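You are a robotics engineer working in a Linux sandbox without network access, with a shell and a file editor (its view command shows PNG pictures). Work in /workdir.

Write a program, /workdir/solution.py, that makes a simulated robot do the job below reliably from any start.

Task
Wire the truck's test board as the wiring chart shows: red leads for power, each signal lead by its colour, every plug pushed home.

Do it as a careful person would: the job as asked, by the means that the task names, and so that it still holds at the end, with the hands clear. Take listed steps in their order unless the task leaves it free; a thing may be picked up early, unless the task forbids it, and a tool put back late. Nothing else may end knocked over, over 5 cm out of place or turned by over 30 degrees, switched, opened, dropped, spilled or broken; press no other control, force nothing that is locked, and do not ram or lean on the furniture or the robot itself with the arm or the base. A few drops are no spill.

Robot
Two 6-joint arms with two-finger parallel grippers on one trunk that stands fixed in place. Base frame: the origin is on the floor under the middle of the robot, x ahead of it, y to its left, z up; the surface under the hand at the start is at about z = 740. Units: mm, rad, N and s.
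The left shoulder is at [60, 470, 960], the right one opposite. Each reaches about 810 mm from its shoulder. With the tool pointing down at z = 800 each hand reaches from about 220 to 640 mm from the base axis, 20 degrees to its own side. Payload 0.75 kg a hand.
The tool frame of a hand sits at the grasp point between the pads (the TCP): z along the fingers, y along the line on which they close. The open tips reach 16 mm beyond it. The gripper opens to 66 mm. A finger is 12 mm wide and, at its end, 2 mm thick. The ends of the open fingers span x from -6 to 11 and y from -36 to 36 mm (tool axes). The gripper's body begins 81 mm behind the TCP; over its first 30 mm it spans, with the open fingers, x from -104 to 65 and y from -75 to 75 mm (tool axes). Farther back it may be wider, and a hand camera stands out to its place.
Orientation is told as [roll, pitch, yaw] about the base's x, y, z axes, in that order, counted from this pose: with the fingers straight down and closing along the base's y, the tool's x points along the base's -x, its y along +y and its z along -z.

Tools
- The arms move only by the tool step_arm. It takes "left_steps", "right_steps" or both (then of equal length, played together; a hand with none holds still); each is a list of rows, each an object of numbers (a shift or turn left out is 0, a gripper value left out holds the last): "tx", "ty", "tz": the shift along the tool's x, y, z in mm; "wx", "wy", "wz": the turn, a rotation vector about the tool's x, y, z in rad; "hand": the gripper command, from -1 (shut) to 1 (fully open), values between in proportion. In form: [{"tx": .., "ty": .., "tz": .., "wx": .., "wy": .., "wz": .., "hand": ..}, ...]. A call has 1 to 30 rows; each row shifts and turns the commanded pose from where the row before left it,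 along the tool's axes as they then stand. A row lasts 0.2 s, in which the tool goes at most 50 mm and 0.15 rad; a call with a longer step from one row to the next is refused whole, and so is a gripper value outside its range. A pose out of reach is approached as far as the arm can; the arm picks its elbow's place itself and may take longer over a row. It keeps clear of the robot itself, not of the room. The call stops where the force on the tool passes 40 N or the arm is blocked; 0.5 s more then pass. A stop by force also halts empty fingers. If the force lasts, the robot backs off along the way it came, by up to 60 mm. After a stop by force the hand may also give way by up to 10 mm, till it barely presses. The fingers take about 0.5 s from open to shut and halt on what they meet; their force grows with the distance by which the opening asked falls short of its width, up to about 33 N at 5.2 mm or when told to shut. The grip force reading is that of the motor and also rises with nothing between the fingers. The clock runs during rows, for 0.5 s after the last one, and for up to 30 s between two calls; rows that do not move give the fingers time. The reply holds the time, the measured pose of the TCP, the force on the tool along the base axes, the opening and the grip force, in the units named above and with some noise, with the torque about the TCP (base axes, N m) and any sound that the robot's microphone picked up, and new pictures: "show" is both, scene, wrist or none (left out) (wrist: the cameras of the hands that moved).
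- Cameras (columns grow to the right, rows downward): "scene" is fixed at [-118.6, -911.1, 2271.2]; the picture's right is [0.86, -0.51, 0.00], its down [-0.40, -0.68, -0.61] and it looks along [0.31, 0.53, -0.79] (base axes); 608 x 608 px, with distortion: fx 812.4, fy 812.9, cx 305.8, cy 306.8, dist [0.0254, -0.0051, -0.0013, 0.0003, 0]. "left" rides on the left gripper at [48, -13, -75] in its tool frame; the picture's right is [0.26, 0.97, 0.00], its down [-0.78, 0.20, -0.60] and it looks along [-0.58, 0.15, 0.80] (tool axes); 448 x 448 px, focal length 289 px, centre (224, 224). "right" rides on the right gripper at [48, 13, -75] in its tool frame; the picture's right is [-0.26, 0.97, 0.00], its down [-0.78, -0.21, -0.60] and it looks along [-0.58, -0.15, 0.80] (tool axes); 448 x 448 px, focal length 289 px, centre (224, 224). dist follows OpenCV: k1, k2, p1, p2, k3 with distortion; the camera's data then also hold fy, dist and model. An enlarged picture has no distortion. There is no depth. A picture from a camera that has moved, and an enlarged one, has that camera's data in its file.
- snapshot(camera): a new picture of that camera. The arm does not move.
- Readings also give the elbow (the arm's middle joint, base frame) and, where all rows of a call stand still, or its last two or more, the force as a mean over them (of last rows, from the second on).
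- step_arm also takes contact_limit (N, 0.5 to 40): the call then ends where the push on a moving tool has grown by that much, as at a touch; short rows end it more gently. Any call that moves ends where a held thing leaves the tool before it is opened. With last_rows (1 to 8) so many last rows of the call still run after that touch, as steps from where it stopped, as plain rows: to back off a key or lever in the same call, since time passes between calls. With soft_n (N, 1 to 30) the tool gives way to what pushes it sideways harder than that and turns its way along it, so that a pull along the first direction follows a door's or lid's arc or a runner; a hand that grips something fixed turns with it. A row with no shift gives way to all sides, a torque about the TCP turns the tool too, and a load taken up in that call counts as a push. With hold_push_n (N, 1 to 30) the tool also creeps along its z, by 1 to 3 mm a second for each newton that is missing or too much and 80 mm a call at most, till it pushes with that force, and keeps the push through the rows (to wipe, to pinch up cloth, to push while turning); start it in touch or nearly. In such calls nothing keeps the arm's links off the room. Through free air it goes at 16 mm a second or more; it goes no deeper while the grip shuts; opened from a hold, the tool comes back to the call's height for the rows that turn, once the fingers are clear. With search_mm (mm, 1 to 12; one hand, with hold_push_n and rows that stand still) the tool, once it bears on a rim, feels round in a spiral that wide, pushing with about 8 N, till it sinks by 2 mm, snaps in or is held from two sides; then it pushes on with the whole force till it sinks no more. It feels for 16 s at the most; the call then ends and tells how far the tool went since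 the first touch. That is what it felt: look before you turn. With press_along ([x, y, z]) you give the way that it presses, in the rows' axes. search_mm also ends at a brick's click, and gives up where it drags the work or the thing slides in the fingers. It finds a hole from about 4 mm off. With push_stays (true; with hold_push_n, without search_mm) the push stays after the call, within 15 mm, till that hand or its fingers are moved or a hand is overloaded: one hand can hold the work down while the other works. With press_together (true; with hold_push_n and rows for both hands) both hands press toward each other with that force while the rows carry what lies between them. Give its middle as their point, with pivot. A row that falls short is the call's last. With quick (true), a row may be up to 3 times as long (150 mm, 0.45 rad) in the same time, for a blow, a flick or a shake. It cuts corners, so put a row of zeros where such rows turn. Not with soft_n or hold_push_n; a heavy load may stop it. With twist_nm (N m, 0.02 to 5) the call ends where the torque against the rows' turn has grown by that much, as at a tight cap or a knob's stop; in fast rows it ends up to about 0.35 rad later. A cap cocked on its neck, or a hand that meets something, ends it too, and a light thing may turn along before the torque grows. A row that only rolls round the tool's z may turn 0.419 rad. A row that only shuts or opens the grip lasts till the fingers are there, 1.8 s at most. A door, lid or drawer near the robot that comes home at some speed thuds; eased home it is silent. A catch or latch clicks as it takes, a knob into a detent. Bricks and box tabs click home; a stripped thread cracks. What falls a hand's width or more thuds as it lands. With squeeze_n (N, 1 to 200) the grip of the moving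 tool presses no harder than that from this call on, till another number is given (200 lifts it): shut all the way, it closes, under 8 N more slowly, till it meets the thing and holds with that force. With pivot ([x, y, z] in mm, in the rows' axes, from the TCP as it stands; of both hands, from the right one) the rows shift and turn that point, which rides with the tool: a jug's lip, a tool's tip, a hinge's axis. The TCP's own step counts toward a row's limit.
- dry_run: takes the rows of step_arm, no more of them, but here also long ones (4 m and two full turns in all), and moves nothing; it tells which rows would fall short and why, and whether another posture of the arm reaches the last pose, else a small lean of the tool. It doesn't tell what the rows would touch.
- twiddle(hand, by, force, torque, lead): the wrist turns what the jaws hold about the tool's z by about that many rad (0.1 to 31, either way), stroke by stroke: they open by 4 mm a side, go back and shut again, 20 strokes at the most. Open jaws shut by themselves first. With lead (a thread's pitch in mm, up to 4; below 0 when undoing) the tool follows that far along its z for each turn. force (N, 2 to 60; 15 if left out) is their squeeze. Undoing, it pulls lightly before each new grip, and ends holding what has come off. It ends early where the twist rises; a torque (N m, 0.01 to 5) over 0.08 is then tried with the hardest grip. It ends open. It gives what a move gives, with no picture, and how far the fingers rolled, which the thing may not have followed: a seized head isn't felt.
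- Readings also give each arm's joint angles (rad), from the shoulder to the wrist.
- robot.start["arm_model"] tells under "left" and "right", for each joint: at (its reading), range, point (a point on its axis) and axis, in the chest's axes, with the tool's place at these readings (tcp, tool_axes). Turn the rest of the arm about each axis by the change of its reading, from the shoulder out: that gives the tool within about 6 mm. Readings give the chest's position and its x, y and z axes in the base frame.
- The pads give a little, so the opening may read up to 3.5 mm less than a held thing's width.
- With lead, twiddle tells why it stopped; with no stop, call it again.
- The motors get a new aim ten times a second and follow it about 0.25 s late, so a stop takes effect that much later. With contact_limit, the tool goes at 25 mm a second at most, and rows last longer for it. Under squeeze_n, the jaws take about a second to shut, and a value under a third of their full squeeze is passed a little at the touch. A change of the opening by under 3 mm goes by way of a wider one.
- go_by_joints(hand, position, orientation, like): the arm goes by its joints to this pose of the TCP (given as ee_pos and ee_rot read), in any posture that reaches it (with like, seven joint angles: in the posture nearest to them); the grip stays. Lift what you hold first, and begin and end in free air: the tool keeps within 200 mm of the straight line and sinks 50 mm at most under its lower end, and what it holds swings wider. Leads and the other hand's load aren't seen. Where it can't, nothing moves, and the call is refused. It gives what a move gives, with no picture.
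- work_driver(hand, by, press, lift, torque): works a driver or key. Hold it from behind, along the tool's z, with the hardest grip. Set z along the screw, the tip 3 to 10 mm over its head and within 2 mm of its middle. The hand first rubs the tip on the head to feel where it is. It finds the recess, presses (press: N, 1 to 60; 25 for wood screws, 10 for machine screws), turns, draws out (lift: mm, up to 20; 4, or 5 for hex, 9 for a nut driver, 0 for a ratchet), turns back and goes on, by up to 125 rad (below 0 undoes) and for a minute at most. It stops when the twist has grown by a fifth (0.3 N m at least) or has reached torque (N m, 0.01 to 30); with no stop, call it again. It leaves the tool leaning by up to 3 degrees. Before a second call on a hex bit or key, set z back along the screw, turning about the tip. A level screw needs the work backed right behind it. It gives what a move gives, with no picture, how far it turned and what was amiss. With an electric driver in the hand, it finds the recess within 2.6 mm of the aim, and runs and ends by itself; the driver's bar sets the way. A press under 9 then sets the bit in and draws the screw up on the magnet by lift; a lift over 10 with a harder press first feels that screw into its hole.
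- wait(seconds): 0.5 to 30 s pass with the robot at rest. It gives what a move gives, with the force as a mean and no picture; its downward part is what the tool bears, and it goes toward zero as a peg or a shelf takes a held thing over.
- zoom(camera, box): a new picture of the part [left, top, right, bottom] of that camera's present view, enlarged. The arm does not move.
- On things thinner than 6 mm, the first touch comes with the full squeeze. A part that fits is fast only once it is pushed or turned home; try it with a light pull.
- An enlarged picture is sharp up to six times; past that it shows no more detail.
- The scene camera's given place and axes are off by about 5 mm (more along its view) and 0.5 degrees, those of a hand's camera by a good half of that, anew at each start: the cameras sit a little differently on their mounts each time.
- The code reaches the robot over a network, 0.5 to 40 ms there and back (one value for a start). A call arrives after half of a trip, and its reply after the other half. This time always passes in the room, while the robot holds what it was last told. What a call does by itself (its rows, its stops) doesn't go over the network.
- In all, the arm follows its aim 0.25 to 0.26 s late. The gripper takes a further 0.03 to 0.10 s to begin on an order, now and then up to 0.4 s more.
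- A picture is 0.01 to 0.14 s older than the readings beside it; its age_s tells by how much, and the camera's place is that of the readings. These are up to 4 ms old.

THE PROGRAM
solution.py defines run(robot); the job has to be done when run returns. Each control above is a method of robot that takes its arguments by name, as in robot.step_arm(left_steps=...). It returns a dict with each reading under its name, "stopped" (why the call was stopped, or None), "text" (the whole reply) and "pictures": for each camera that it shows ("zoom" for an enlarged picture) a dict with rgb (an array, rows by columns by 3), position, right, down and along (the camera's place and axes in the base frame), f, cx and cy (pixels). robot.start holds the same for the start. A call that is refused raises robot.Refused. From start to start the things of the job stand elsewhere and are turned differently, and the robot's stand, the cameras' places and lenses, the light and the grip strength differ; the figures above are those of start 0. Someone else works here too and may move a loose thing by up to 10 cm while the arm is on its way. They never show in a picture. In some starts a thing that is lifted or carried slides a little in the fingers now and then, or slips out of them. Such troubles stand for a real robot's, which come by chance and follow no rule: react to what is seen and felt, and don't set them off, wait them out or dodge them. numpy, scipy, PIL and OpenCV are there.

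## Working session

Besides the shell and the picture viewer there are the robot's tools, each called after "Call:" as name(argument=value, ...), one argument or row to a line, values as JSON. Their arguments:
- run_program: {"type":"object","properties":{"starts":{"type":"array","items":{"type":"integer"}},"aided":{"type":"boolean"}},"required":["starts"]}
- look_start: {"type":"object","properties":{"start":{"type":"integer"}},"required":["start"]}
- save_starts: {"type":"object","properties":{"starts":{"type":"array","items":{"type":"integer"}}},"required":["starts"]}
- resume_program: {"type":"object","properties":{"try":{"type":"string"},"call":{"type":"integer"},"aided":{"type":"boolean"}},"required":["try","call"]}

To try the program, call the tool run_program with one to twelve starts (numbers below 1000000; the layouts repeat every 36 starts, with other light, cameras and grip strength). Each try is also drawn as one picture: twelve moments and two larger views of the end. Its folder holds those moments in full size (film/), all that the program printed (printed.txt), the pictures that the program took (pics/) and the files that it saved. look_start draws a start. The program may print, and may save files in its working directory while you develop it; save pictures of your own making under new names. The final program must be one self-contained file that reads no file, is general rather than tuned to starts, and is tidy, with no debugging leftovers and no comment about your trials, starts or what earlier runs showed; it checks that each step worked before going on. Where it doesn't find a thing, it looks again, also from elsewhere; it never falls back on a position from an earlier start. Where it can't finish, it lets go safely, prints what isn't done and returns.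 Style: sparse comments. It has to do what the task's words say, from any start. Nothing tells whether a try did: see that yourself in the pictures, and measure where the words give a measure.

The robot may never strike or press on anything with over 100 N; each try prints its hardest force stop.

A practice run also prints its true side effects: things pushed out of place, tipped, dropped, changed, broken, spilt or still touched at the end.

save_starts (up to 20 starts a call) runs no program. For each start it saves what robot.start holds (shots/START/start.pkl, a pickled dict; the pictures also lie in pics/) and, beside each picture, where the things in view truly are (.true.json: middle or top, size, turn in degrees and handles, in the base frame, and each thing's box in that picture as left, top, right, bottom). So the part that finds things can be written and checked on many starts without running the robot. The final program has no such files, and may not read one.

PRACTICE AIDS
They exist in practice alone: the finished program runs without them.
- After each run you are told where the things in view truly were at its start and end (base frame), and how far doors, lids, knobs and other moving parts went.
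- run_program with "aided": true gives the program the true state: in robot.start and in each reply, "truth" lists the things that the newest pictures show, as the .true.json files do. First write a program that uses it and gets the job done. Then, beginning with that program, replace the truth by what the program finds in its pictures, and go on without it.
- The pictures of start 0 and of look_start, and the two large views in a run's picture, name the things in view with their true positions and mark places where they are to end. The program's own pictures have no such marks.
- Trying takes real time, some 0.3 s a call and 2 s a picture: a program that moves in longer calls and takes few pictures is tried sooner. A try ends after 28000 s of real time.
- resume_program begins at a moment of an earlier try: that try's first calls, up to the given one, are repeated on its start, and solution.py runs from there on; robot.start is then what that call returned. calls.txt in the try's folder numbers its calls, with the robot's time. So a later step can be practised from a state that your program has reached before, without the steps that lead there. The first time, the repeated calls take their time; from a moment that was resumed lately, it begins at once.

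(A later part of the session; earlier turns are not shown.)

```bash
cd /workdir; cat dev/p1_core.py
```

```text
"""Wires the test board: finds each lead with the hand cameras, plugs in both ends and checks them.

All places are in the board's frame (mm): the origin is the middle of the row of sockets,
x goes into the board, y to the left and z up.
"""
import collections
import functools
import itertools

import cv2
import numpy as np
from scipy.ndimage import gaussian_filter1d
from scipy.spatial.transform import Rotation

PITCH = 42.0
TABLE = -32.0
TOP = 22.0
HOUSINGS = [(0, 0, (190, 85, 30)), (1, 1, (88, 92, 102)), (2, 2, (175, 175, 168)), (3, 6, (28, 88, 55)),
            (7, 7, (115, 117, 125)), (8, 10, (35, 70, 150)), (11, 11, (100, 42, 130)), (12, 16, (42, 43, 46)),
            (17, 17, (52, 58, 75)), (18, 18, (112, 142, 152)), (19, 19, (150, 38, 40))]
POWER_SOCKETS = 10

SIZE = 448
FOCAL = 288.6
DOWN = np.diag([-1.0, 1.0, -1.0])
TIPS = np.array([3.3, 0.0, 16.0])
OPENING = 66.0
JOINTS = [0, 1, 3, 4, 5, 6]
STIFFNESS = np.array([75.0, 185.0, 150.0, 25.0, 100.0, 10.0])
X, Y, Z = np.eye(3)


# ---------------------------------------------------------------- geometry

def turn(vector):
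    return cv2.Rodrigues(np.asarray(vector, float))[0]


def turn_of(R):
    return Rotation.from_matrix(R).as_rotvec()


def pose(R, p):
    M = np.eye(4)
    M[:3, :3], M[:3, 3] = R, p
    return M


def inverse(M):
    return pose(M[:3, :3].T, -M[:3, :3].T @ M[:3, 3])


def apply(M, points):
    return np.asarray(points, float) @ M[:3, :3].T + M[:3, 3]


def nudge(M, step):
    """Shifts a pose by step[:3] and turns it about its own origin by step[3:]."""
    return pose(turn(step[3:]) @ M[:3, :3], M[:3, 3] + step[:3])


def gap(A, B):
    """The step that takes pose B to pose A."""
    return np.r_[A[:3, 3] - B[:3, 3], turn_of(A[:3, :3] @ B[:3, :3].T)]


def shifted(M, by):
    return pose(M[:3, :3], M[:3, 3] + by)


def axes(*columns):
    u, _, v = np.linalg.svd(np.array(columns, float).T)
    return u @ v


def unit(v):
    return v / np.maximum(np.linalg.norm(v, axis=-1, keepdims=True), 1e-9)


def wrap(angle):
    return (angle + np.pi) % (2 * np.pi) - np.pi


def heading_of(M):
    return np.arctan2(M[1, 0], M[0, 0])


def hand_at(point, yaw, lean):
    """The fingertips are at the point and point down, leaning by `lean` toward the heading `yaw`."""
    R = turn(Z * yaw) @ turn(-Y * lean) @ DOWN
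    return pose(R, point - R @ TIPS)


def socket_y(k):
    return (9.5 - k) * PITCH


def sample(image, uv):
    flat = uv.reshape(-1, 2).astype(np.float32)
    count = len(flat)
    grid = np.resize(flat, (count // 1024 + 1, 1024, 2))
    values = cv2.remap(image, grid, None, cv2.INTER_LINEAR, borderValue=(np.nan,) * 3)
    return values.reshape((-1,) + image.shape[2:])[:count].reshape(uv.shape[:-1] + image.shape[2:])


class View:
    """A picture of a hand camera; `cam` is the camera's pose in the board's frame."""

    def __init__(self, picture, arm):
        self.rgb = np.asarray(picture['rgb'], np.float32)
        self.f = picture['f']
        self.centre = np.array([picture['cx'], picture['cy']]) - 0.5
        self.arm, self.width = arm, arm.width
        self.mount, self.cast, self.even = arm.mount, arm.cast, None
        self.cam = arm.tool() @ arm.mount
        self.free = self.finger_mask() == 0

    def project(self, points, cam=None):
        cam = self.cam if cam is None else cam
        local = (points - cam[:3, 3]) @ cam[:3, :3]
        return local[..., :2] / np.maximum(local[..., 2:], 1.0) * self.f + self.centre

    def frames(self, points, margin=0, cam=None):
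        """Tells which points lie within the picture, widened by a margin."""
        return (np.abs(self.project(points, cam) - SIZE / 2) < SIZE / 2 + margin).all(-1)

    def rays(self, uv):
        xy = (np.asarray(uv, float) - self.centre) / self.f
        return np.concatenate([xy, np.ones_like(xy[..., :1])], -1) @ self.cam[:3, :3].T

    def on_level(self, uv, z):
        ray = self.rays(uv)
        return self.cam[:3, 3] + ray * (z - self.cam[2, 3]) / np.minimum(ray[..., 2:], -1e-3)

    def motion(self, points, cam=None):
        """Pixels moved per mm that the points move, as 2 x 3 matrices."""
        cam = self.cam if cam is None else cam
        local = (points - cam[:3, 3]) @ cam[:3, :3]
        depth = np.maximum(local[:, 2, None, None], 1.0)
        return self.f / depth * (cam[:3, :2].T - local[:, :2, None] / depth * cam[:3, 2])

    def finger_mask(self, margin=0.5):
        mask = np.zeros((SIZE, SIZE), np.uint8)
        for side in (1, -1):
            for solid in FINGER:
                points = finger_points(solid, side, self.width)
                hull = cv2.convexHull(np.round(self.project(points, self.mount) * 8).astype(np.int32))
                cv2.fillConvexPoly(mask, hull, 1, shift=3)
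        reach = 2 * int(margin * self.f / 90 + 1) + 1
        return cv2.dilate(mask, cv2.getStructuringElement(cv2.MORPH_ELLIPSE, (reach, reach)))

    def masked(self, image):
        image = image.astype(np.float32)
        image[~self.free] = np.nan
        return image

    def balanced(self):
        """The picture with the table's grey at about one."""
        if self.even is None:
            rgb = self.rgb / self.cast
            grey = rgb.mean(2)[::4, ::4]
            self.even = rgb / np.float32(max(np.percentile(grey, 90), 60))
        return self.even

    def mixed(self, weights):
        return self.masked(self.balanced() @ np.float32(weights))


def strongest(response, offsets):
    """Place and height of each row's peak; the height is zero where there is none."""
    valid = np.isfinite(response).all(1)
    response = np.nan_to_num(response)
    peak = response.argmax(1)
    valid &= (peak > 0) & (peak < response.shape[1] - 1)
    peak = np.clip(peak, 1, response.shape[1] - 2)
    a, b, c = (response[np.arange(len(peak)), peak + k] for k in (-1, 0, 1))
    place = offsets[peak] + 0.5 * (offsets[1] - offsets[0]) * (a - c) / np.minimum(a - 2 * b + c, -1e-6)
    return place, np.where(valid, b, 0.0)


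def robust_fit(J, r, noise, prior_mean, prior_info):
    """Solves J x = r with a Gaussian prior, disregarding outliers."""
    x = np.zeros(J.shape[1])
    for scale in (4.0, 3.0, 2.0, 1.5, 1.5):
        weight = 1 / (1 + ((J @ x - r) / (scale * noise)) ** 2) / noise ** 2
        info = J.T @ (J * weight[:, None])
        x = np.linalg.solve(info + prior_info, J.T @ (weight * r) + prior_info @ prior_mean)
    return x, info, np.abs(J @ x - r) / noise


# ---------------------------------------------------------------- the fingers

# Blade and root of a finger: x from the tip's middle, depth from the gripping face, z.
FINGER = [np.array([[5, 0, 16], [-5, 0, 16], [5, 2, 16], [-5, 2, 16], [16.8, 5.4, -40], [16.5, 26.6, -40],
                    [-30, 7, -56], [-30, 33, -56]], float),
          np.array([[x, y, z] for y in (6, 40) for x, z in
                    ((17, -39), (23, -43), (28, -52), (28, -60), (-30, -56))], float)]


def finger_points(points, side, width):
    points = np.asarray(points, float)
    return np.stack([points[..., 0] + TIPS[0], side * (points[..., 1] + width / 2), points[..., 2]], -1)


def find_mount(view):
    """Finds the camera's true place on the gripper from the outlines of the open fingers."""
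    outline = [((4.9, 2, 16), (11, 15.2, -14)), ((4.9, 0, 16), (-4.9, 0, 16)), ((-4.9, 0, 16), (-15.3, 2.9, -14))]
    points, along, inside = [], [], []
    for side in (1, -1):
        for ends in outline:
            a, b = finger_points(ends, side, view.width)
            for s in np.linspace(0.1, 0.9, 10):
                points.append(a + s * (b - a))
                along.append(unit(b - a))
                inside.append(finger_points((0, 4, -5), side, view.width))
    points, along, inside = np.array(points), np.array(along), np.array(inside)
    bright = np.minimum(view.rgb.max(2), 130)
    mount = nominal = view.arm.nominal_mount
    zoom = view.f / FOCAL
    for reach in (28, 16, 8, 4, 3):
        uv, motion = view.project(points, mount), view.motion(points, mount)
        normal = unit(np.einsum('nij,nj->ni', motion, along))[:, ::-1] * [1, -1]
        normal *= np.sign(((uv - view.project(inside, mount)) * normal).sum(1))[:, None]
        offsets = np.arange(-reach * zoom, reach * zoom, 0.25)
        profile = sample(bright, uv[:, None] + normal[:, None] * offsets[:, None])
        place, height = strongest(gaussian_filter1d(profile, 4, order=1, mode='nearest'), offsets)
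        seen = height > 2
        J = -np.einsum('ni,nij->nj', normal, motion)[seen]
        step, _, misfit = robust_fit(J, place[seen], reach * zoom / 10, nominal[:3, 3] - mount[:3, 3], np.eye(3) / 9)
        mount = shifted(mount, step)
    return mount, np.sum(misfit < 2.5) / len(points)


# ---------------------------------------------------------------- the board

def board_edges():
    """Short pieces of the edges of labels and holes: middle, half length as a vector, bright side."""
    pieces = []

    def outline(middle, u, v, sign):
        for across, along in ((u, v), (-u, v), (v, u), (-v, u)):
            count = max(2, round(np.linalg.norm(along) / (3.5 if sign < 0 else 2)))
            for s in (np.arange(count) + 0.5) / count * 2 - 1:
                pieces.append((middle + across + s * along, 0.8 * along / count, sign * unit(across)))

    for first, last, colour in HOUSINGS:
        if min(colour) < 150:
            middle = (socket_y(first) + socket_y(last)) / 2
            outline(np.array([15.27, middle, 22.25]), 7.15 * X, (16.58 + (last - first) * PITCH / 2) * Y, -1)
        for k in range(first, last + 1):
            hole = socket_y(k) * Y
            if min(colour) < 150:
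                outline(hole + 15.15 * Z, 4.06 * Z, 16.58 * Y, -1)
            if k < POWER_SOCKETS:
                outline(hole, 3.21 * Z, 6.56 * Y, 1)
            else:
                for angle in np.arange(6) * np.pi / 3:
                    out = np.cos(angle) * Z + np.sin(angle) * Y
                    pieces.append((hole + 2.12 * out, 0.4 * np.cross(X, out), out))
    return [np.array(column) for column in zip(*pieces)]


def board_colours():
    points, colours = [], []
    for first, last, colour in HOUSINGS:
        for y in np.arange(socket_y(last) - 14, socket_y(first) + 15, 7.0):
            for z in (-11, -5, 5, 15):
                points.append((0, y, z))
                colours.append((150, 150, 150) if z > 11 else colour)
            for x in (2, 12, 19, 27):
                points.append((x, y, TOP))
                colours.append((185, 185, 185) if 8 < x < 22 else colour)
            points += [(1, y, -25), (-12, y, TABLE)]
            colours += [(115, 92, 58), (140, 140, 136)]
    return np.array(points, float), np.array(colours, np.float32)


EDGE_AT, EDGE_HALF, EDGE_BRIGHT = board_edges()
EDGE_UPRIGHT, EDGE_OF_HOLE = np.abs(EDGE_BRIGHT[:, 1]) > 0.6, EDGE_AT[:, 2] < 8
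PAINT_AT, PAINT = board_colours()


def best_of(score, cov, first, brood):
    """Random search for the best step within a Gaussian spread; returns the step and its score."""
    root, rng = np.linalg.cholesky(cov), np.random.default_rng(0)
    tries = rng.normal(size=(first, len(cov))) * rng.uniform(0.7, 1.8, (first, 1))
    tries[0] = 0
    values = np.zeros(0)
    for k in range(9):
        fresh = tries[len(values):]
        values = np.r_[values, score(fresh @ root.T) - 0.003 * (fresh ** 2).sum(1)]
        order = np.argsort(-values)[:12]
        spread = 0.35 * 0.7 ** k * rng.uniform(0.2, 1.5, (12 * brood, 1))
        children = np.repeat(tries[order], brood, 0) + spread * rng.normal(size=(12 * brood, len(cov)))
        tries, values = np.vstack([tries[order], children]), values[order]
    return root @ tries[0], values[0]


def match_colours(view, cov, doubt):
    """Rough camera pose from the row of coloured housings."""
    scale = view.f / np.linalg.norm(view.cam[[0, 2], 3])
    image = view.masked(cv2.GaussianBlur(view.rgb, (0, 0), 2.5 * scale))
    near = view.frames(PAINT_AT, 2 * doubt * scale)
    points, paint = (PAINT_AT[near] - view.cam[:3, 3]).astype(np.float32), PAINT[near]

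    def score(steps):
        out = []
        for part in np.array_split(steps, len(steps) // 500 + 1):
            R = (Rotation.from_rotvec(part[:, 3:]).as_matrix() @ view.cam[:3, :3]).astype(np.float32)
            local = (points - part[:, None, :3].astype(np.float32)) @ R
            seen = sample(image, local[..., :2] / np.maximum(local[..., 2:], 1) * view.f + view.centre)
            valid = np.isfinite(seen[..., 0]).astype(np.float32)
            seen = np.nan_to_num(seen)
            count = valid.sum(1)[:, None] + 1e-3
            mean_seen, mean_paint = np.ones(len(points), np.float32) @ seen / count, valid @ paint / count
            flat = seen.reshape(len(part), -1)
            both = flat @ paint.ravel() - (count * mean_seen * mean_paint).sum(1)
            own = np.einsum('ij,ij->i', flat, flat) - (count * mean_seen ** 2).sum(1)
            model = valid @ (paint ** 2).sum(1) - (count * mean_paint ** 2).sum(1)
            out.append(both / np.sqrt(np.abs(own * model) + 1) * (count / (count + 25))[:, 0])
        return np.concatenate(out)

    step, likeness = best_of(score, cov, *((20000, 50) if doubt > 50 else (int(60 * doubt), 5)))
    return nudge(view.cam, step) if likeness > 0.4 else view.cam


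def edge_responses(view, grey, cam, reach):
    chosen = view.frames(EDGE_AT, -3, cam)
    at, half, bright = EDGE_AT[chosen], EDGE_HALF[chosen], EDGE_BRIGHT[chosen]
    motion = view.motion(at, cam)
    normal = unit(np.einsum('nij,nj->ni', motion, half))[:, ::-1] * [1, -1]
    pull = np.einsum('ni,nij->nj', normal, motion)
    scale = (pull * bright).sum(1)
    pull /= scale[:, None]
    offsets = np.arange(-reach - 0.5, reach + 0.51, 0.1)
    spots = (at[:, None, None] + half[:, None, None] * np.linspace(-1, 1, 5)[:, None, None]
             + bright[:, None, None] * offsets[:, None])
    profile = sample(grey, view.project(spots, cam)).mean(1)
    response = gaussian_filter1d(profile, 2.0, axis=1, order=1, mode='nearest')[:, 5:-5] * 10
    response[np.abs(scale) < np.where(EDGE_OF_HOLE[chosen], 1.5, 0.5)] = np.nan
    J = -np.hstack([pull, np.cross(at - cam[:3, 3], pull)])
    return response, offsets[5:-5], J, np.abs(scale), chosen


def match_edges(view, start, cov):
    """Camera pose and its information matrix from the board's edges, or None if too few of them fit."""
    grey = view.masked(view.rgb.mean(2))
    response, offsets, J, _, chosen = edge_responses(view, grey, start, 6.0)
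    usable = np.isfinite(response[:, len(offsets) // 2])
    if usable.sum() < 6:
        return None
    votes = gaussian_filter1d(np.clip(np.nan_to_num(response[usable]) / 50, 0, 1), 3.0, axis=1)
    votes *= 1 + EDGE_UPRIGHT[chosen][usable, None]

    def score(steps):
        index = np.clip(np.round((steps @ J[usable].T - offsets[0]) * 10).astype(int), 0, len(offsets) - 1)
        return votes[np.arange(len(votes)), index].mean(1)

    limit = np.linalg.inv(np.linalg.inv(cov) + J[usable].T @ J[usable] / usable.sum() / 2.5 ** 2)
    cam = nudge(start, best_of(score, limit, 2500, 30)[0])
    for reach in (1.2, 0.8, 0.6, 0.6):
        response, offsets, J, scale, chosen = edge_responses(view, grey, cam, reach)
        place, height = strongest(response, offsets)
        seen = height > 15
        noise = np.hypot(0.1, 0.25 / scale[seen]) * reach / 0.6
        step, info, misfit = robust_fit(J[seen], place[seen], noise, gap(view.cam, cam), np.linalg.inv(cov))
        cam = nudge(cam, step)
    judged, good = np.isfinite(response).all(1), seen.copy()
    good[seen] = misfit < 1.5
    if (judged & ~EDGE_OF_HOLE[chosen]).sum() > 10:
        judged &= ~EDGE_OF_HOLE[chosen]
    upright = judged & EDGE_UPRIGHT[chosen]
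    view.share = '%d/%d,%d/%d' % (good[judged].sum(), judged.sum(), good[upright].sum(), upright.sum())  #D
    if good[judged].sum() < 0.55 * judged.sum() + 1.5 or good[upright].sum() < 0.6 * upright.sum() - 1:
        return None
    return cam, info


def match_board(view, cov):
    middle = np.median(EDGE_AT[view.frames(EDGE_AT)], axis=0) - view.cam[:3, 3]
    across = np.cross(np.eye(3), unit(middle))
    moves = np.hstack([across, np.cross(middle, across)])
    doubt = np.sqrt(np.trace(moves @ cov @ moves.T))
    view.doubt = doubt  #D
    return match_edges(view, match_colours(view, cov, doubt) if doubt > 4.5 else view.cam, cov)


class Calibration:
    """Kalman filter for the board's place (x, y, z, yaw) and the joints' reading errors of both arms."""

    def __init__(self):
        self.state = np.r_[500.0, 0.0, 740.0 - TABLE, 0.0, np.zeros(12)]
        joints = [0.012, 0.015, 0.02, 0.05, 0.05, 0.05]
        self.cov = np.diag(np.r_[60.0, 50.0, 3.0, 0.08, joints, joints] ** 2)

    def board(self):
        return pose(turn(Z * self.state[3]), self.state[:3])

    def drift(self, part, travel):
        """Play and sag change with every move."""
        play = np.array([0.001, 0.001, 0.0015, 0.005, 0.004, 0.005])
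        change = play ** 2 * (np.minimum(np.abs(travel) / 0.02, 1) ** 2 * 0.3 + 5 * np.abs(travel))
        self.cov[part, part] += np.diag(change + 1e-8)

    def sensitivity(self, view):
        arm, into = view.arm, inverse(self.board())[:3, :3]
        M, J = arm.forward(arm.q + self.state[arm.part])
        J[:3] += np.cross(J[3:].T, M[:3, :3] @ arm.mount[:3, 3]).T
        H = np.zeros((6, len(self.state)))
        H[:3, arm.part], H[3:, arm.part] = into @ J[:3], into @ J[3:]
        H[:3, :3] = -into
        H[:, 3] = -np.r_[np.cross(Z, view.cam[:3, 3]), Z]
        return H

    def sight(self, view):
        """Places the view by the board in it and learns from that; tells whether the board was found."""
        if view.frames(EDGE_AT).sum() < 20:
            return False
        H = self.sensitivity(view)
        floor = np.diag(np.r_[[0.1] * 3, [0.0007] * 3] ** 2)
        for doubt in (0.0, 0.025, 0.06):
            spread = self.cov.copy()
            spread[view.arm.part, view.arm.part] += np.diag(doubt * np.array([0.2, 0.2, 0.3, 1, 1, 1])) ** 2
            cov = H @ spread @ H.T + floor
            match = match_board(view, cov)
            if match:
                break
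        else:
            note('  sight failed', view.f // 1, getattr(view, 'share', ''))  #D
            return False
        cam, info = match
        view.prior = view.cam, cov  #D
        note('  sight', view.f // 1, doubt, '%.1f' % view.doubt, view.share, 'chi %.1f' % np.sqrt(gap(cam, view.cam) @ np.linalg.solve(cov, gap(cam, view.cam))))  #D
        self.cov = spread
        weight = np.linalg.inv(cov)
        before = self.state.copy()
        for _ in range(3):
            miss = gap(cam, view.cam) + H @ (self.state - before)
            self.state = before + self.cov @ H.T @ weight @ miss
            view.cam = view.arm.tool() @ view.arm.mount
        known = weight - weight @ np.linalg.inv(weight + info / 3) @ weight
        self.cov = self.cov - self.cov @ H.T @ known @ H @ self.cov
        view.cam = cam
        return True
```

```bash
cd /workdir; cat dev/p2_plugs.py
```

```text
# ---------------------------------------------------------------- plugs

def ring(x, radius, count=12):
    angles = np.arange(count) * 2 * np.pi / count
    return np.c_[np.full(count, x), radius * np.cos(angles), radius * np.sin(angles)]


def block(back, front, y, z, bevel=0.4):
    corners = [(back, y - bevel, z - bevel), (back + bevel, y, z - bevel), (back + bevel, y - bevel, z),
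               (front, y - bevel, z - bevel), (front - bevel, y, z - bevel), (front - bevel, y - bevel, z)]
    return np.array([(a, b * s, c * t) for a, b, c in corners for s in (1, -1) for t in (1, -1)])


class Shape:
    """A plug in its own frame: the origin is the middle of the body and x points into the socket."""

    def __init__(self, body, nose, sleeve_radius, width, facets):
        self.shoulder, self.tip = body[:, 0].max(), nose[:, 0].max()
        self.tail, self.rest = -self.shoulder - 9, body[:, 2].max()
        sleeve = np.vstack([ring(-self.shoulder, sleeve_radius), ring(self.tail, sleeve_radius)])
        self.solids, self.width, self.facets = [body, nose, sleeve], width, facets


POWER = Shape(block(-10, 10, 7.87, 4.27), block(8, 18, 5.9, 2.8), 3.1, 16.0, 2)
SIGNAL = Shape(np.vstack([ring(-11, 5.1, 6), ring(-10.1, 6, 6), ring(10.1, 6, 6), ring(11, 5.1, 6)]),
               np.vstack([ring(11, 1.8), ring(23.3, 1.8), ring(24.5, 1.25), ring(25, 0.4)]), 2.7, 10.4, 6)

# For each colour: where it lies in the plane of hues, and the mix of channels in which it stands out.
HUES = {'yellow': (0.24, 0.71), 'red': (0.70, 0.37), 'orange': (0.48, 0.53), 'green': (-0.57, 0.06),
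        'blue': (-0.25, -0.62), 'purple': (0.33, -0.41)}
DARK = (-0.33, -0.34, -0.33)
MIXES = {'yellow': (0, 1, -1), 'orange': (0.6, 0.2, -0.8), 'green': (-1.5, 2, -0.5), 'blue': (-0.7, -0.3, 1),
         'purple': (0.8, -1.8, 1), 'black': DARK}


def shape_of(colour):
    return POWER if colour == 'yellow' else SIGNAL


def plug_outline(view, shape, M, spacing):
    """Points on a plug's outline (in its own frame), their outward normals in the picture and their parts."""
    flats = [view.project(apply(M, solid)) for solid in shape.solids]
    hulls = [cv2.convexHull(uv.astype(np.float32), returnPoints=False)[:, 0] for uv in flats]
    sides = [unit(uv[np.roll(hull, -1)] - uv[hull])[:, ::-1] * [1, -1] for uv, hull in zip(flats, hulls)]
    from_behind = apply(inverse(M), view.cam[:3, 3])[0] < -shape.shoulder
    points, normals, parts = [], [], []
    for k, (solid, uv, hull) in enumerate(zip(shape.solids, flats, hulls)):
        ends = np.roll(hull, -1)
        reach = np.r_[0, np.cumsum(np.linalg.norm(uv[ends] - uv[hull], axis=1))]
        along = np.arange(spacing / 2, reach[-1], spacing)
        edge = np.searchsorted(reach, along) - 1
        share = ((along - reach[edge]) / np.diff(reach)[edge])[:, None]
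        at = solid[hull[edge]] * (1 - share) + solid[ends[edge]] * share
        here = view.project(apply(M, at))
        keep = (at[:, 0] > shape.tail + 0.1) & (apply(M, at)[:, 0] < -0.5)
        for other in range(3):
            if other != k and not (k == 2 and from_behind):
                outside = np.einsum('nij,ij->ni', here[:, None] - flats[other][hulls[other]], sides[other])
                keep &= outside.max(1) > 0.3 * spacing
        if k == 2:
            keep &= at[:, 0] < -shape.shoulder - 0.1
        if k != 1 or shape is POWER:
            points.append(at[keep])
            normals.append(sides[k][edge[keep]])
            parts.append(np.full(keep.sum(), k))
    return np.vstack(points), np.vstack(normals), np.concatenate(parts)


def fit_plug(view, colour, start, spread, reaches=(3.0, 2.0, 1.2, 0.7, 0.5), expected=None):
    """Fits a plug to its outline. `spread` is the doubt about `expected`, along and about its own axes.

    Returns the pose and the share of the outline in sight that fits.
    """
    shape, M = shape_of(colour), start
    expected = start if expected is None else expected
    frame = np.kron(np.eye(2), expected[:3, :3])
    prior = frame @ np.diag(1 / np.array(spread, float) ** 2) @ frame.T
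    images = view.mixed(MIXES[colour]), view.mixed(DARK)
    scale = view.f / max(apply(inverse(view.cam), M[:3, 3])[2], 30.0)
    blur = max(0.8, 0.15 * scale)
    share = 0.0
    for reach in reaches:
        points, normals, parts = plug_outline(view, shape, M, max(0.8 * scale, 1.5))
        if len(points) < 8:
            return M, 0.0
        points = apply(M, points)
        offsets = np.arange(-reach * scale - 2 * blur, reach * scale + 2 * blur, blur / 2)
        spots = view.project(points)[:, None] + normals[:, None] * offsets[:, None]
        profile = np.where(parts[:, None] == 2, sample(images[1], spots), sample(images[0], spots))
        response = -gaussian_filter1d(profile, 2, order=1, mode='nearest') * 5
        middle = np.isfinite(response[:, len(offsets) // 2])
        place, height = strongest(np.nan_to_num(response) * np.exp(-0.5 * (offsets / offsets[0]) ** 2), offsets)
        seen = middle & (height > 0.07)
        pull = np.einsum('ni,nij->nj', normals, view.motion(points))
        J = np.hstack([pull, np.cross(points - M[:3, 3], pull)])[seen]
        noise = np.hypot(0.3 * reach * scale, 0.3)
        step, _, misfit = robust_fit(J, place[seen], noise, gap(expected, M), prior)
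        M = nudge(M, step)
        share = np.sum(misfit < 1.5) / (middle.sum() + 5)
    return M, share


def colour_maps(even):
    """How much each pixel of a white-balanced picture is of each lead's colour, from 0 to 1."""
    r, g, b = np.moveaxis(even, -1, 0)
    top = np.maximum(even.max(-1), 0.25)
    u, v = (r - g) / top, ((r + g) / 2 - b) / top
    strength, hue = np.hypot(u, v), np.arctan2(v, u)
    maps = {}
    for name, (hue_u, hue_v) in HUES.items():
        width = 0.2 if name in ('yellow', 'orange', 'red') else 0.4
        near = np.clip(2 - 2 * np.abs(wrap(hue - np.arctan2(hue_v, hue_u))) / width / 1.2, 0, 1)
        maps[name] = near * np.clip((strength / np.hypot(hue_u, hue_v) - 0.35) / 0.3, 0, 1)
    maps['black'] = np.clip((0.55 - top) / 0.15, 0, 1) * np.clip((0.4 - strength) / 0.15, 0, 1)
    return maps


def patch(xs, ys, step):
    return np.array([(x, y, 0) for x in np.arange(xs[0], xs[1] + 0.1, step) for y in np.arange(ys[0], ys[1] + 0.1, step)])


class Chart:
    """The colour maps of views from one place, the sharpest last, laid flat at one point a millimetre."""

    def __init__(self, views, middle, half, level):
        xs = np.arange(middle[0] - half[0], min(middle[0] + half[0], 50))
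        ys = np.arange(middle[1] - half[1], middle[1] + half[1])
        self.view, self.grid = views[0], np.stack(np.meshgrid(xs, ys, [level], indexing='ij'), -1)[:, :, 0]
        self.even = np.full(self.grid.shape, np.nan, np.float32)
        for view in views:
            even = sample(view.masked(view.balanced()), view.project(self.grid))
            self.even = np.where(np.isfinite(even), even, self.even)
        self.seen = np.isfinite(self.even[..., 0])
        self.maps = colour_maps(np.nan_to_num(self.even, nan=1.0))

    def at(self, image, points):
        return sample(image, (points[..., :2] - self.grid[0, 0, :2])[..., ::-1])

    def shows(self, plug, margin):
        points = apply(plug, patch((-22 - margin, 18 + margin), (-8 - margin, 8 + margin), 4))
        return np.nan_to_num(self.at(self.seen.astype(np.float32), points)).min() > 0.5


def cable_of(colour):
    return 'red' if colour == 'yellow' else colour


def find_plugs(chart, colour, least):
    """The plugs of a colour that lie on the table, as (score, pose), the best first. A clear one scores 1.5."""
    shape = shape_of(colour)
    own, dark = chart.maps[colour], chart.maps['black']
    cable = cv2.dilate(chart.maps[cable_of(colour)], np.ones((3, 3)))
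    on_table = (np.abs(chart.grid[..., :2] - (-160, 0)) < (152, 500)).all(-1)
    spots = np.argwhere((cv2.blur(own, (9, 9)) > 0.5) & on_table)
    if not len(spots):
        return []
    spots = spots[np.unique(spots // 2, axis=0, return_index=True)[1]]
    side, front, back = (6.5, 16, -9) if shape is POWER else (4, 10, -10)
    body = [(x, y * side) for x in np.linspace(back, min(front, 9), 7) for y in (-1, -0.4, 0.4, 1)]
    body += [(x, y) for x in np.arange(12, front + 1, 4) for y in (-4, 0, 4)]
    around = [(x, y * (side + 6)) for x in (-10, -5, 0, 5, 10) for y in (-1, 1)]
    around += [(x, y * side) for x in (back - 7, front + 7) for y in (-1.3, 1.3)]
    parts = [(own, body, 1.0), (own, around, -0.6), (dark, [(x, 0) for x in (-14, -16, -18)], 0.25),
             (cable, [(x, 0) for x in (-25, -28, -31, -34)], 0.3), (own, [(x, 0) for x in (27, 30, 33)], -0.1)]
    headings = np.arange(36) * np.pi / 18
    turns = np.array([turn(Z * heading)[:2, :2] for heading in headings])
    places, scores = chart.grid[tuple(spots.T)], 0
    for image, points, weight in parts:
        points = places[:, None, None, :2] + np.einsum('hij,nj->hni', turns, np.array(points, float))
        scores = scores + weight * np.nan_to_num(chart.at(image, points)).mean(2)
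    scores[places[:, :1] - 26 * np.cos(headings) > -8] = 0
    best, found = scores.max(1), []
    while best.max() > least + 0.15 * (colour == 'black'):
        k = best.argmax()
        M = pose(turn(Z * headings[scores[k].argmax()]), places[k])
        found.append((best[k], M))
        along, across, _ = apply(inverse(M), places).T
        best[(along > back - 17) & (along < front + 8) & (np.abs(across) < side + 5)] = 0
    return found


# ---------------------------------------------------------------- cables

LEAD = 300.0
STRIDE = 4.0


def cable_end(chart, plug):
    """Where a power plug's cable leaves it and its heading there, as they appear on the chart."""
    points = apply(plug, [(POWER.tail, 0, 0), (POWER.tail - 10, 0, 0)])
    near, far = chart.view.on_level(chart.view.project(points), chart.grid[0, 0, 2])[:, :2]
    return np.r_[near, np.arctan2(*(far - near)[::-1])]


def follow_cable(chart, miss, start, ends):
    """The cost of the best smooth run of red, as long as a lead, from one cable end to each of the others."""
    bends = np.array([-0.34, -0.22, -0.12, -0.05, 0, 0.05, 0.12, 0.22, 0.34])
    place, heading, curve, cost = start[None, :2], start[2:], np.zeros(1), np.zeros(1)
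    best = np.full(len(ends), np.inf)
    for length in np.arange(STRIDE, LEAD * 1.25, STRIDE):
        stiffness = 0.25 if length < 10 else 1.0
        cost = (cost[:, None] + stiffness * (10 * bends ** 2 + 25 * (bends - curve[:, None]) ** 2)).ravel()
        curve, heading = np.tile(bends, len(place)), (heading[:, None] + bends).ravel()
        place = np.repeat(place, len(bends), 0) + STRIDE * np.c_[np.cos(heading), np.sin(heading)]
        cost += np.nan_to_num(chart.at(miss, place), nan=2.0)
        order = np.argsort(cost)[:4000]
        order = order[cost[order] < cost[order[0]] + 30]
        cells = np.c_[place[order] // 2, heading[order] // 0.16] @ [1e7, 1e3, 1]
        order = order[np.sort(np.unique(cells, return_index=True)[1])[:900]]
        place, heading, curve, cost = place[order], heading[order], curve[order], cost[order]
        if length > LEAD * 0.75:
            off = np.linalg.norm(place[:, None] - ends[:, :2], axis=2)
            kink = wrap(heading[:, None] - ends[:, 2] - np.pi)
            total = cost[:, None] * LEAD / length + (off / 3) ** 2 + (kink / 0.4) ** 2
            best = np.minimum(best, total.min(0) + ((length - LEAD) / 12) ** 2)
    return best


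def cable_costs(chart, plugs):
    """For each two power plugs, how badly the picture bears out that one lead joins them."""
    red = cv2.GaussianBlur(chart.maps['red'], (0, 0), 1.0)
    covered = np.max([image for name, image in chart.maps.items() if name != 'red'], 0)
    covered = np.maximum(cv2.dilate(covered, np.ones((3, 3))), ~chart.seen)
    miss = np.minimum(3.5 * (1 - np.minimum(red / 0.8, 1)), 3.5 - 2.2 * covered).astype(np.float32)
    ends = np.array([cable_end(chart, plug) for plug in plugs])
    costs = np.minimum([follow_cable(chart, miss, end, ends) for end in ends], 90)
    return 0.7 * np.minimum(costs, costs.T) + 0.3 * np.maximum(costs, costs.T)


def pairings(costs, left, single=40.0):
    """The cheapest way to pair up the numbers in `left`: its cost and its pairs."""
    @functools.cache
    def best(rest):
        if not rest:
            return 0.0, ()
        first, rest = rest[0], rest[1:]
        options = [(best(rest)[0] + single, best(rest)[1])]
        for k, other in enumerate(rest):
            cost, pairs = best(rest[:k] + rest[k + 1:])
            options.append((cost + costs[first, other], pairs + ((first, other),)))
        return min(options)

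    return best(tuple(left))
```

```bash
cd /workdir; for s in 2 4; do python3 dev/n.py 18:$s | grep -v "sight\| seat "; done
```

```text
== 018_start2
30 v5 yellow 7 [-56 118] 0 c 2.2 left lean 45 | HOME tries 1
62 v10 yellow None [-154 104.2] -20 c 0.6 left lean 15 [-195 59 -32] 
83 v13 yellow 9 [-26 64.9] 0 c 26.1 left lean 45 TUG [-120 50 0] 
106 v16 yellow 9 [-54 -8] -30 c 21.8 left lean 45 TUG [-105 67 0] 
130 v19 yellow 9 [-32 -4.9] -20 c 19.6 right lean 35 TUG [-75 40 0] 
156 v22 yellow 9 [-62 34.9] -10 c 6.9 right lean 45 | HOME tries 1
189 v27 yellow 2 [-38 260.9] 30 c 0.2 left lean 25 | HOME tries 1
221 v32 yellow 4 [-34 241.5] -20 c 0.3 left lean 25 | HOME tries 1
252 v37 yellow 5 [-158 202.3] 20 c 0.0 left lean 30 | HOME tries 1
283 v42 yellow 1 [-44 296.5] 30 c 0.2 left lean 25 | HOME tries 1
313 v47 yellow 3 [-156 370.1] 10 c 1.1 left lean 15 | HOME tries 1
343 v52 yellow 0 [-156 412] 80 c 0.3 left lean 20 | HOME tries 1
378 v57 purple None [-82 -402] 30 c 1.8 right lean 15 [-165 -387 63] 
399 v60 purple None [-162 -378] 50 c 0.5 right lean 5 [-135 -438 32] 
419 v63 orange 16 [-62 -309.2] -10 c 0.8 right lean 15 | HOME tries 1
449 v68 orange 19 [-70 -350] -10 c 0.9 right lean 15 | HOME tries 1
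479 v73 blue 14 [-78 -70.6] 0 c 0.1 right lean 25 | HOME tries 1
509 v78 blue 17 [-82 -30.2] 40 c 0.3 right lean 20 | HOME tries 1
539 v83 green 15 [-130 -154.9] -10 c 1.9 right lean 20 | HOME tries 1
568 v88 green 18 [-118 -117.9] 50 c 0.7 right lean 15 | HOME tries 1
600 v93 black 13 [-42 -165.2] -20 c 0.0 right lean 30 | HOME tries 1
631 v98 black 10 [-28 -127.1] -20 c 0.1 right lean 35 | HOME tries 1
663 v103 purple 12 [-126 -433.6] 10 c 1.6 right lean 10 | -- tries 4  !v106 STOP right stopped in row 2 (right hand): the force on   !v108 STOP right stopped in row 2 (right hand): the force on   !v108 STOP right stopped in row 2 (right hand): the force on   !v108 STOP right stopped in row 2 (right hand): the force on   !v108 STOP right stopped in row 2 (right hand): the force on   !v108 STOP right stopped in row 2 (right hand): the force on   !v110 STOP right stopped in row 2 (right hand): the force on   !v110 STOP right stopped in row 2 (right hand): the force on   !v110 STOP right stopped in row 2 (right hand): the force on   !v110 STOP right stopped in row 2 (right hand): the force on   !v110 STOP right stopped in row 2 (right hand): the force on   !v112 STOP right stopped in row 2 (right hand): the force on   !v112 STOP right stopped in row 2 (right hand): the force on   !v112 STOP right stopped in row 2 (right hand): the force on   !v112 STOP right stopped in row 2 (right hand): the force on 
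756 v114 purple 12 [-124 -418] -10 c 1.6 right lean 10 | HOME tries 1
790 v119 purple 11 [-102 -353.8] -60 c 0.0 right lean 30 | HOME tries 1
843 v132 yellow 6 [-112 127.5] -80 c 0.2 left lean 30 | HOME tries 2
886 v139 yellow 8 [-188 100.4] -100 c 13.4 left lean 50 [-1.4 -0 -2.9] | HOME tries 1
== 018_start4
26 v4 yellow 6 [-30 147] 0 c 0.0 left lean 30 | HOME tries 1
60 v9 yellow 8 [-28 104.5] 0 c 0.0 left lean 30 | HOME tries 1
92 v14 yellow 0 [-54 374] 0 c 1.4 left lean 15 | HOME tries 1
122 v19 yellow 3 [-48 333.2] -20 c 1.2 left lean 15 | HOME tries 1
154 v24 yellow 9 [-30 -6.9] 20 c 6.1 right lean 45 [0.7 0 1.4] | HOME tries 1  !v26 STOP right stopped in row 1 (right hand): the force on t  !v26 BAD GRIP 18.2
194 v30 yellow 7 [-34 31.6] 0 c 2.2 left lean 35 | HOME tries 4
257 v41 yellow 5 [-152 190.9] 0 c 0.2 left lean 30 | HOME tries 1
287 v46 yellow 1 [-126 279.5] 70 c 0.8 left lean 15 | HOME tries 1
320 v51 yellow 2 [-30 428] -10 c 1.3 left lean 15 | HOME tries 1
349 v56 yellow 4 [-26 462] 40 c 1.5 left lean 35 | HOME tries 2
394 v63 purple None [-20 -337] -30 c 5.9 right lean 35 [-120 -412 -63] 
416 v66 purple None [-42 -374] -30 c 2.0 right lean 25 [-165 -434 -63] 
438 v69 orange 16 [-152 -252.8] 10 c 1.9 right lean 10 | HOME tries 1
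468 v74 orange 19 [-158 -211.8] 20 c 3.3 right lean 10 | HOME tries 1
498 v79 green 18 [-94 -207.1] -10 c 0.8 right lean 15 | HOME tries 1
526 v84 green 15 [-88 -169.6] 50 c 0.8 right lean 15 | HOME tries 1
556 v89 blue 14 [-96 -65.9] -10 c 3.4 right lean 25 | -- tries 4
625 v100 blue 14 [-96 -30.7] 20 c 0.1 right lean 25 | HOME tries 1
654 v105 blue 17 [-102 -51.8] 70 c 0.7 right lean 15 | HOME tries 1
685 v110 black 13 [-44 -130.1] -10 c 0.0 right lean 30 | -- tries 4  !v113 STOP right stopped in row 2 (right hand): the force on   !v115 STOP right stopped in row 2 (right hand): the force on   !v115 STOP right stopped in row 2 (right hand): the force on   !v117 STOP right stopped in row 1 (right hand): the force on   !v117 STOP right stopped in row 2 (right hand): the force on   !v117 STOP right stopped in row 2 (right hand): the force on   !v119 STOP right stopped in row 2 (right hand): the force on   !v119 STOP right stopped in row 2 (right hand): the force on   !v119 STOP right stopped in row 2 (right hand): the force on 
772 v121 black 13 [-78 -131.3] 0 c 0.0 right lean 30 | HOME tries 1
801 v126 black 10 [-36 -90.7] -10 c 0.2 right lean 35 | HOME tries 1
832 v131 purple 12 [-140 -428.8] -40 c 0.4 right lean 30 | HOME tries 1
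864 v136 purple 11 [-160 -294.9] -100 c 3.2 right lean 20 | HOME tries 1
```

```bash
cd /workdir; python3 dev/n.py 18:2 660 790 full | cut -c1-170; python3 dev/dv.py 18:2 104-113
```

```text
== 018_start2
663 v102 sight 529.0 0.0 12.8 152/172,31/33 chi 0.4
663 v102 sight 529.0 0.0 0.8 71/84,20/24 chi 3.3
663 v103 survey -350 2 pur(-60,-438,30|1.5|0,0) pur(-126,-434,10|1.5|0,0)
663 v103 PLAN purple 12 [-126 -433.6] 10 deg cost 1.6 right lean 10 [0 0 0]
667 v103 sight 288.0 0.0 3.3 15/15,4/4 chi 0.9
667 v104 hover [-126.3 -432.8 -27.4] [0 6.3 8.6]
669 v105 close 0.94 [-126.2 -432.6 -27.4] [-1.6 3.4 8.8]
671 v105 down [2.3 -0.3 1.6] [-2.2 -0.1 1.7]
678 v105 sight 288.0 0.025 8.4 8/8,2/2 chi 1.8
678 v105 sight failed 680.0
678 v106 held 0.88 [2.5 -0.2 13.1] [-0.1 -0.2 -0.2] [2 2.5 -0 ] 10.4
678 v106 front (True, False) [-11 -11 -1] crowd 0.0
681 v106 pre [-3.5 -0.8 -0.1]
683 v106 try [1.9 -0.3 -0.2] [-5.7 -4.2 -0.6]
684 v106 push 3 [2.2 0.1 -0.5] [-11.5 -4.2 1.3]
684 v106 push 6 [2.3 0.1 -0.5] [-15.7 -4.7 0.7]
685 v106 push 9 [2.5 0.2 -0.6] [-20.6 -6.7 0 ]
686 v106 push 12 [2.7 0.4 -0.6] [-25.1 -5.5 0 ]
687 v106 push 15 [4.5 0.3 -0.1] [-25.3 -4.6 -0.9]
688 v106 push 18 [12.4 1.6 7.8] [-26.1 -4.9 2.8]
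689 v106 STOP right stopped in row 2 (right hand): the force on the tool passed its limit at 40 N (the readings are from after the stop); the commanded pose is now the me
689 v106 push 21 [19.6 2.3 14 ] [-0.8 -0.3 5.5]
693 v107 sight failed 288.0 6/12,0/4
693 v107 sight failed 680.0 1/5,0/2
693 v108 held 0.22 [3.8 -1.7 11.3] [1.3 -1.5 -1.9] [12.9 0.5 -4 ] 9.2
693 v108 front (False, False) [-11.4 1.9 -1.7] crowd 0.0
696 v108 pre [-0.7 1.9 3.3]
698 v108 try [1.8 1.6 1.6] [-4.1 -2.6 0.9]
699 v108 push 3 [10 -7.2 3.3] [-2.1 -1.6 1.8]
700 v108 push 6 [18.8 -8.3 7.7] [-14.5 -5.9 4.3]
701 v108 STOP right stopped in row 2 (right hand): the force on the tool passed its limit at 40 N (the readings are from after the stop); the commanded pose is now the me
701 v108 push 9 [18.7 -8.6 7.1] [-2.9 -2.1 4.6]
703 v108 STOP right stopped in row 2 (right hand): the force on the tool passed its limit at 41 N (the readings are from after the stop); the commanded pose is now the me
703 v108 push 12 [18.7 -8.6 7 ] [-3.3 -2.1 5.3]
704 v108 STOP right stopped in row 2 (right hand): the force on the tool passed its limit at 45 N (the readings are from after the stop); the commanded pose is now the me
704 v108 push 15 [18.7 -8.4 7 ] [-2.7 -1.7 7.5]
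705 v108 STOP right stopped in row 2 (right hand): the force on the tool passed its limit at 53 N (the readings are from after the stop); the commanded pose is now the me
705 v108 push 18 [18.8 -8.3 7.2] [-4 -2.8 4.4]
706 v108 STOP right stopped in row 2 (right hand): the force on the tool passed its limit at 53 N (the readings are from after the stop); the commanded pose is now the me
706 v108 push 21 [18.7 -8.4 7 ] [-4.6 -2.1 5.9]
709 v109 sight 288.0 0.06 18.6 7/7,2/2 chi 1.2
709 v109 sight failed 680.0
709 v110 held 0.24 [3.7 -1.8 11.7] [1.1 -1.6 -1.5] [13.1 0.4 -4.6] 9.2
709 v110 front (True, False) [-11.2 -9.1 -2.9] crowd 0.0
712 v110 pre [-1.3 0.3 3 ]
714 v110 try [2.3 0.2 1 ] [-4.6 -2.8 -0.3]
715 v110 push 3 [10.1 -6.3 3.9] [-4 -2.5 0.1]
716 v110 push 6 [18.6 -8.2 5.9] [-13.4 -4.7 3.7]
718 v110 STOP right stopped in row 2 (right hand): the force on the tool passed its limit at 40 N (the readings are from after the stop); the commanded pose is now the me
718 v110 push 9 [18.8 -9.3 5.7] [-3.5 -1.7 5.7]
719 v110 STOP right stopped in row 2 (right hand): the force on the tool passed its limit at 42 N (the readings are from after the stop); the commanded pose is now the me
719 v110 push 12 [18.9 -9.5 5.6] [-3 -2.1 6.4]
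720 v110 STOP right stopped in row 2 (right hand): the force on the tool passed its limit at 46 N (the readings are from after the stop); the commanded pose is now the me
720 v110 push 15 [18.9 -9.5 5.6] [-3.1 -2.5 5.7]
721 v110 STOP right stopped in row 2 (right hand): the force on the tool passed its limit at 41 N (the readings are from after the stop); the commanded pose is now the me
721 v110 push 18 [19 -9.5 5.7] [-2.3 -1.9 5.4]
722 v110 STOP right stopped in row 2 (right hand): the force on the tool passed its limit at 52 N (the readings are from after the stop); the commanded pose is now the me
722 v110 push 21 [19.1 -9.4 5.7] [-2.7 -1.1 7.4]
726 v111 sight 288.0 0.0 2.4 6/6,0/0 chi 0.5
726 v111 sight failed 680.0
726 v112 held 0.29 [4.3 -1.6 10.4] [1.8 -1.4 -2.7] [12.5 2.5 -4.8] 9.2
726 v112 front (True, False) [-14.1 -0.5 -4.3] crowd 0.0
729 v112 pre [-3.2 0.9 1.9]
731 v112 try [2.1 0.4 0.8] [-3.9 -2.2 0.3]
732 v112 push 3 [11.7 -7 5.6] [-3.3 -2.2 0.1]
733 v112 push 6 [18.6 -7.7 6.9] [-19.5 -8.3 5.7]
734 v112 STOP right stopped in row 2 (right hand): the force on the tool passed its limit at 40 N (the readings are from after the stop); the commanded pose is now the me
734 v112 push 9 [18.5 -8.5 6.8] [-0.1 -0.4 6.8]
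735 v112 push 12 [19 -8.3 6.5] [-35.4 -13 6.9]
736 v112 STOP right stopped in row 2 (right hand): the force on the tool passed its limit at 40 N (the readings are from after the stop); the commanded pose is now the me
736 v112 push 15 [18.6 -8.5 6.8] [-3.1 -1.5 5.3]
737 v112 STOP right stopped in row 2 (right hand): the force on the tool passed its limit at 43 N (the readings are from after the stop); the commanded pose is now the me
737 v112 push 18 [18.7 -8.5 6.9] [-1.9 -2.4 4.9]
738 v112 STOP right stopped in row 2 (right hand): the force on the tool passed its limit at 46 N (the readings are from after the stop); the commanded pose is now the me
738 v112 push 21 [18.9 -8.9 6.8] [-4 -1.8 6.9]
756 v113 sight 529.0 0.0 24.3 158/176,32/35 chi 4.3
756 v113 sight 529.0 0.06 57.5 105/115,30/32 chi 2.1
756 v114 survey -350 2 pur(-116,-344,70|1.4|0,7) pur(-124,-418,-10|1.4|0,0)
756 v114 PLAN purple 12 [-124 -418] -10 deg cost 1.6 right lean 10 [0 0 0]
761 v114 sight failed 288.0
761 v115 hover [-127.7 -418.8 -27.2] [1.7 10.1 -11.4]
763 v116 close 0.93 [-127.8 -418.6 -26 ] [0.2 10.5 -11.5]
765 v116 down [0.1 1.7 0.4] [-1.8 1.2 1.7]
772 v116 sight 288.0 0.0 6.4 11/11,2/2 chi 0.3
772 v116 sight 680.0 0.0 0.4 6/6,2/2 chi 0.7
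772 v117 held 0.82 [0.3 -0.1 12.1] [0.3 -0.1 -0.5] [1.5 10 0.4] 10.4
772 v117 front (True, True) [-11.3 -1.7 -2.1] crowd 0.0
775 v117 pre [-2.6 0.4 -3 ]
776 v117 try [1.7 -0.2 0.8] [-3.3 -2.1 -0.1]
777 v117 push 3 [2.1 -0.2 0.8] [-7.8 -2.6 -1.2]
778 v117 push 6 [2.5 -0.1 0.7] [-10.5 -2.3 -1.8]
779 v117 push 9 [2.9 -0 0.4] [-14.4 -3.3 -2.3]
780 v117 push 12 [8.6 -0.7 3.6] [-13.5 -1.3 -5.2]
781 v117 push 15 [11.5 -0.2 3.2] [-24.8 -4.9 -1.7]
782 v117 push 18 [15.3 0.1 2.7] [-27.9 -5.7 -2.2] snap
783 v117 firm [15.8 0.2 2 ] [-24.5 -6.5 -0.3] [-1.3 -0.9 0.7]
786 v118 HOME 12
790 v118 sight 529.0 0.0 12.6 148/175,38/40 chi 0.5
790 v118 sight 529.0 0.0 0.8 108/122,30/32 chi 2.3
790 v119 survey -274 2 pur(-102,-354,-60|1.5|0,0)
790 v119 PLAN purple 11 [-102 -353.8] -60 deg cost 0.0 right lean 30 [0 0 0]
```

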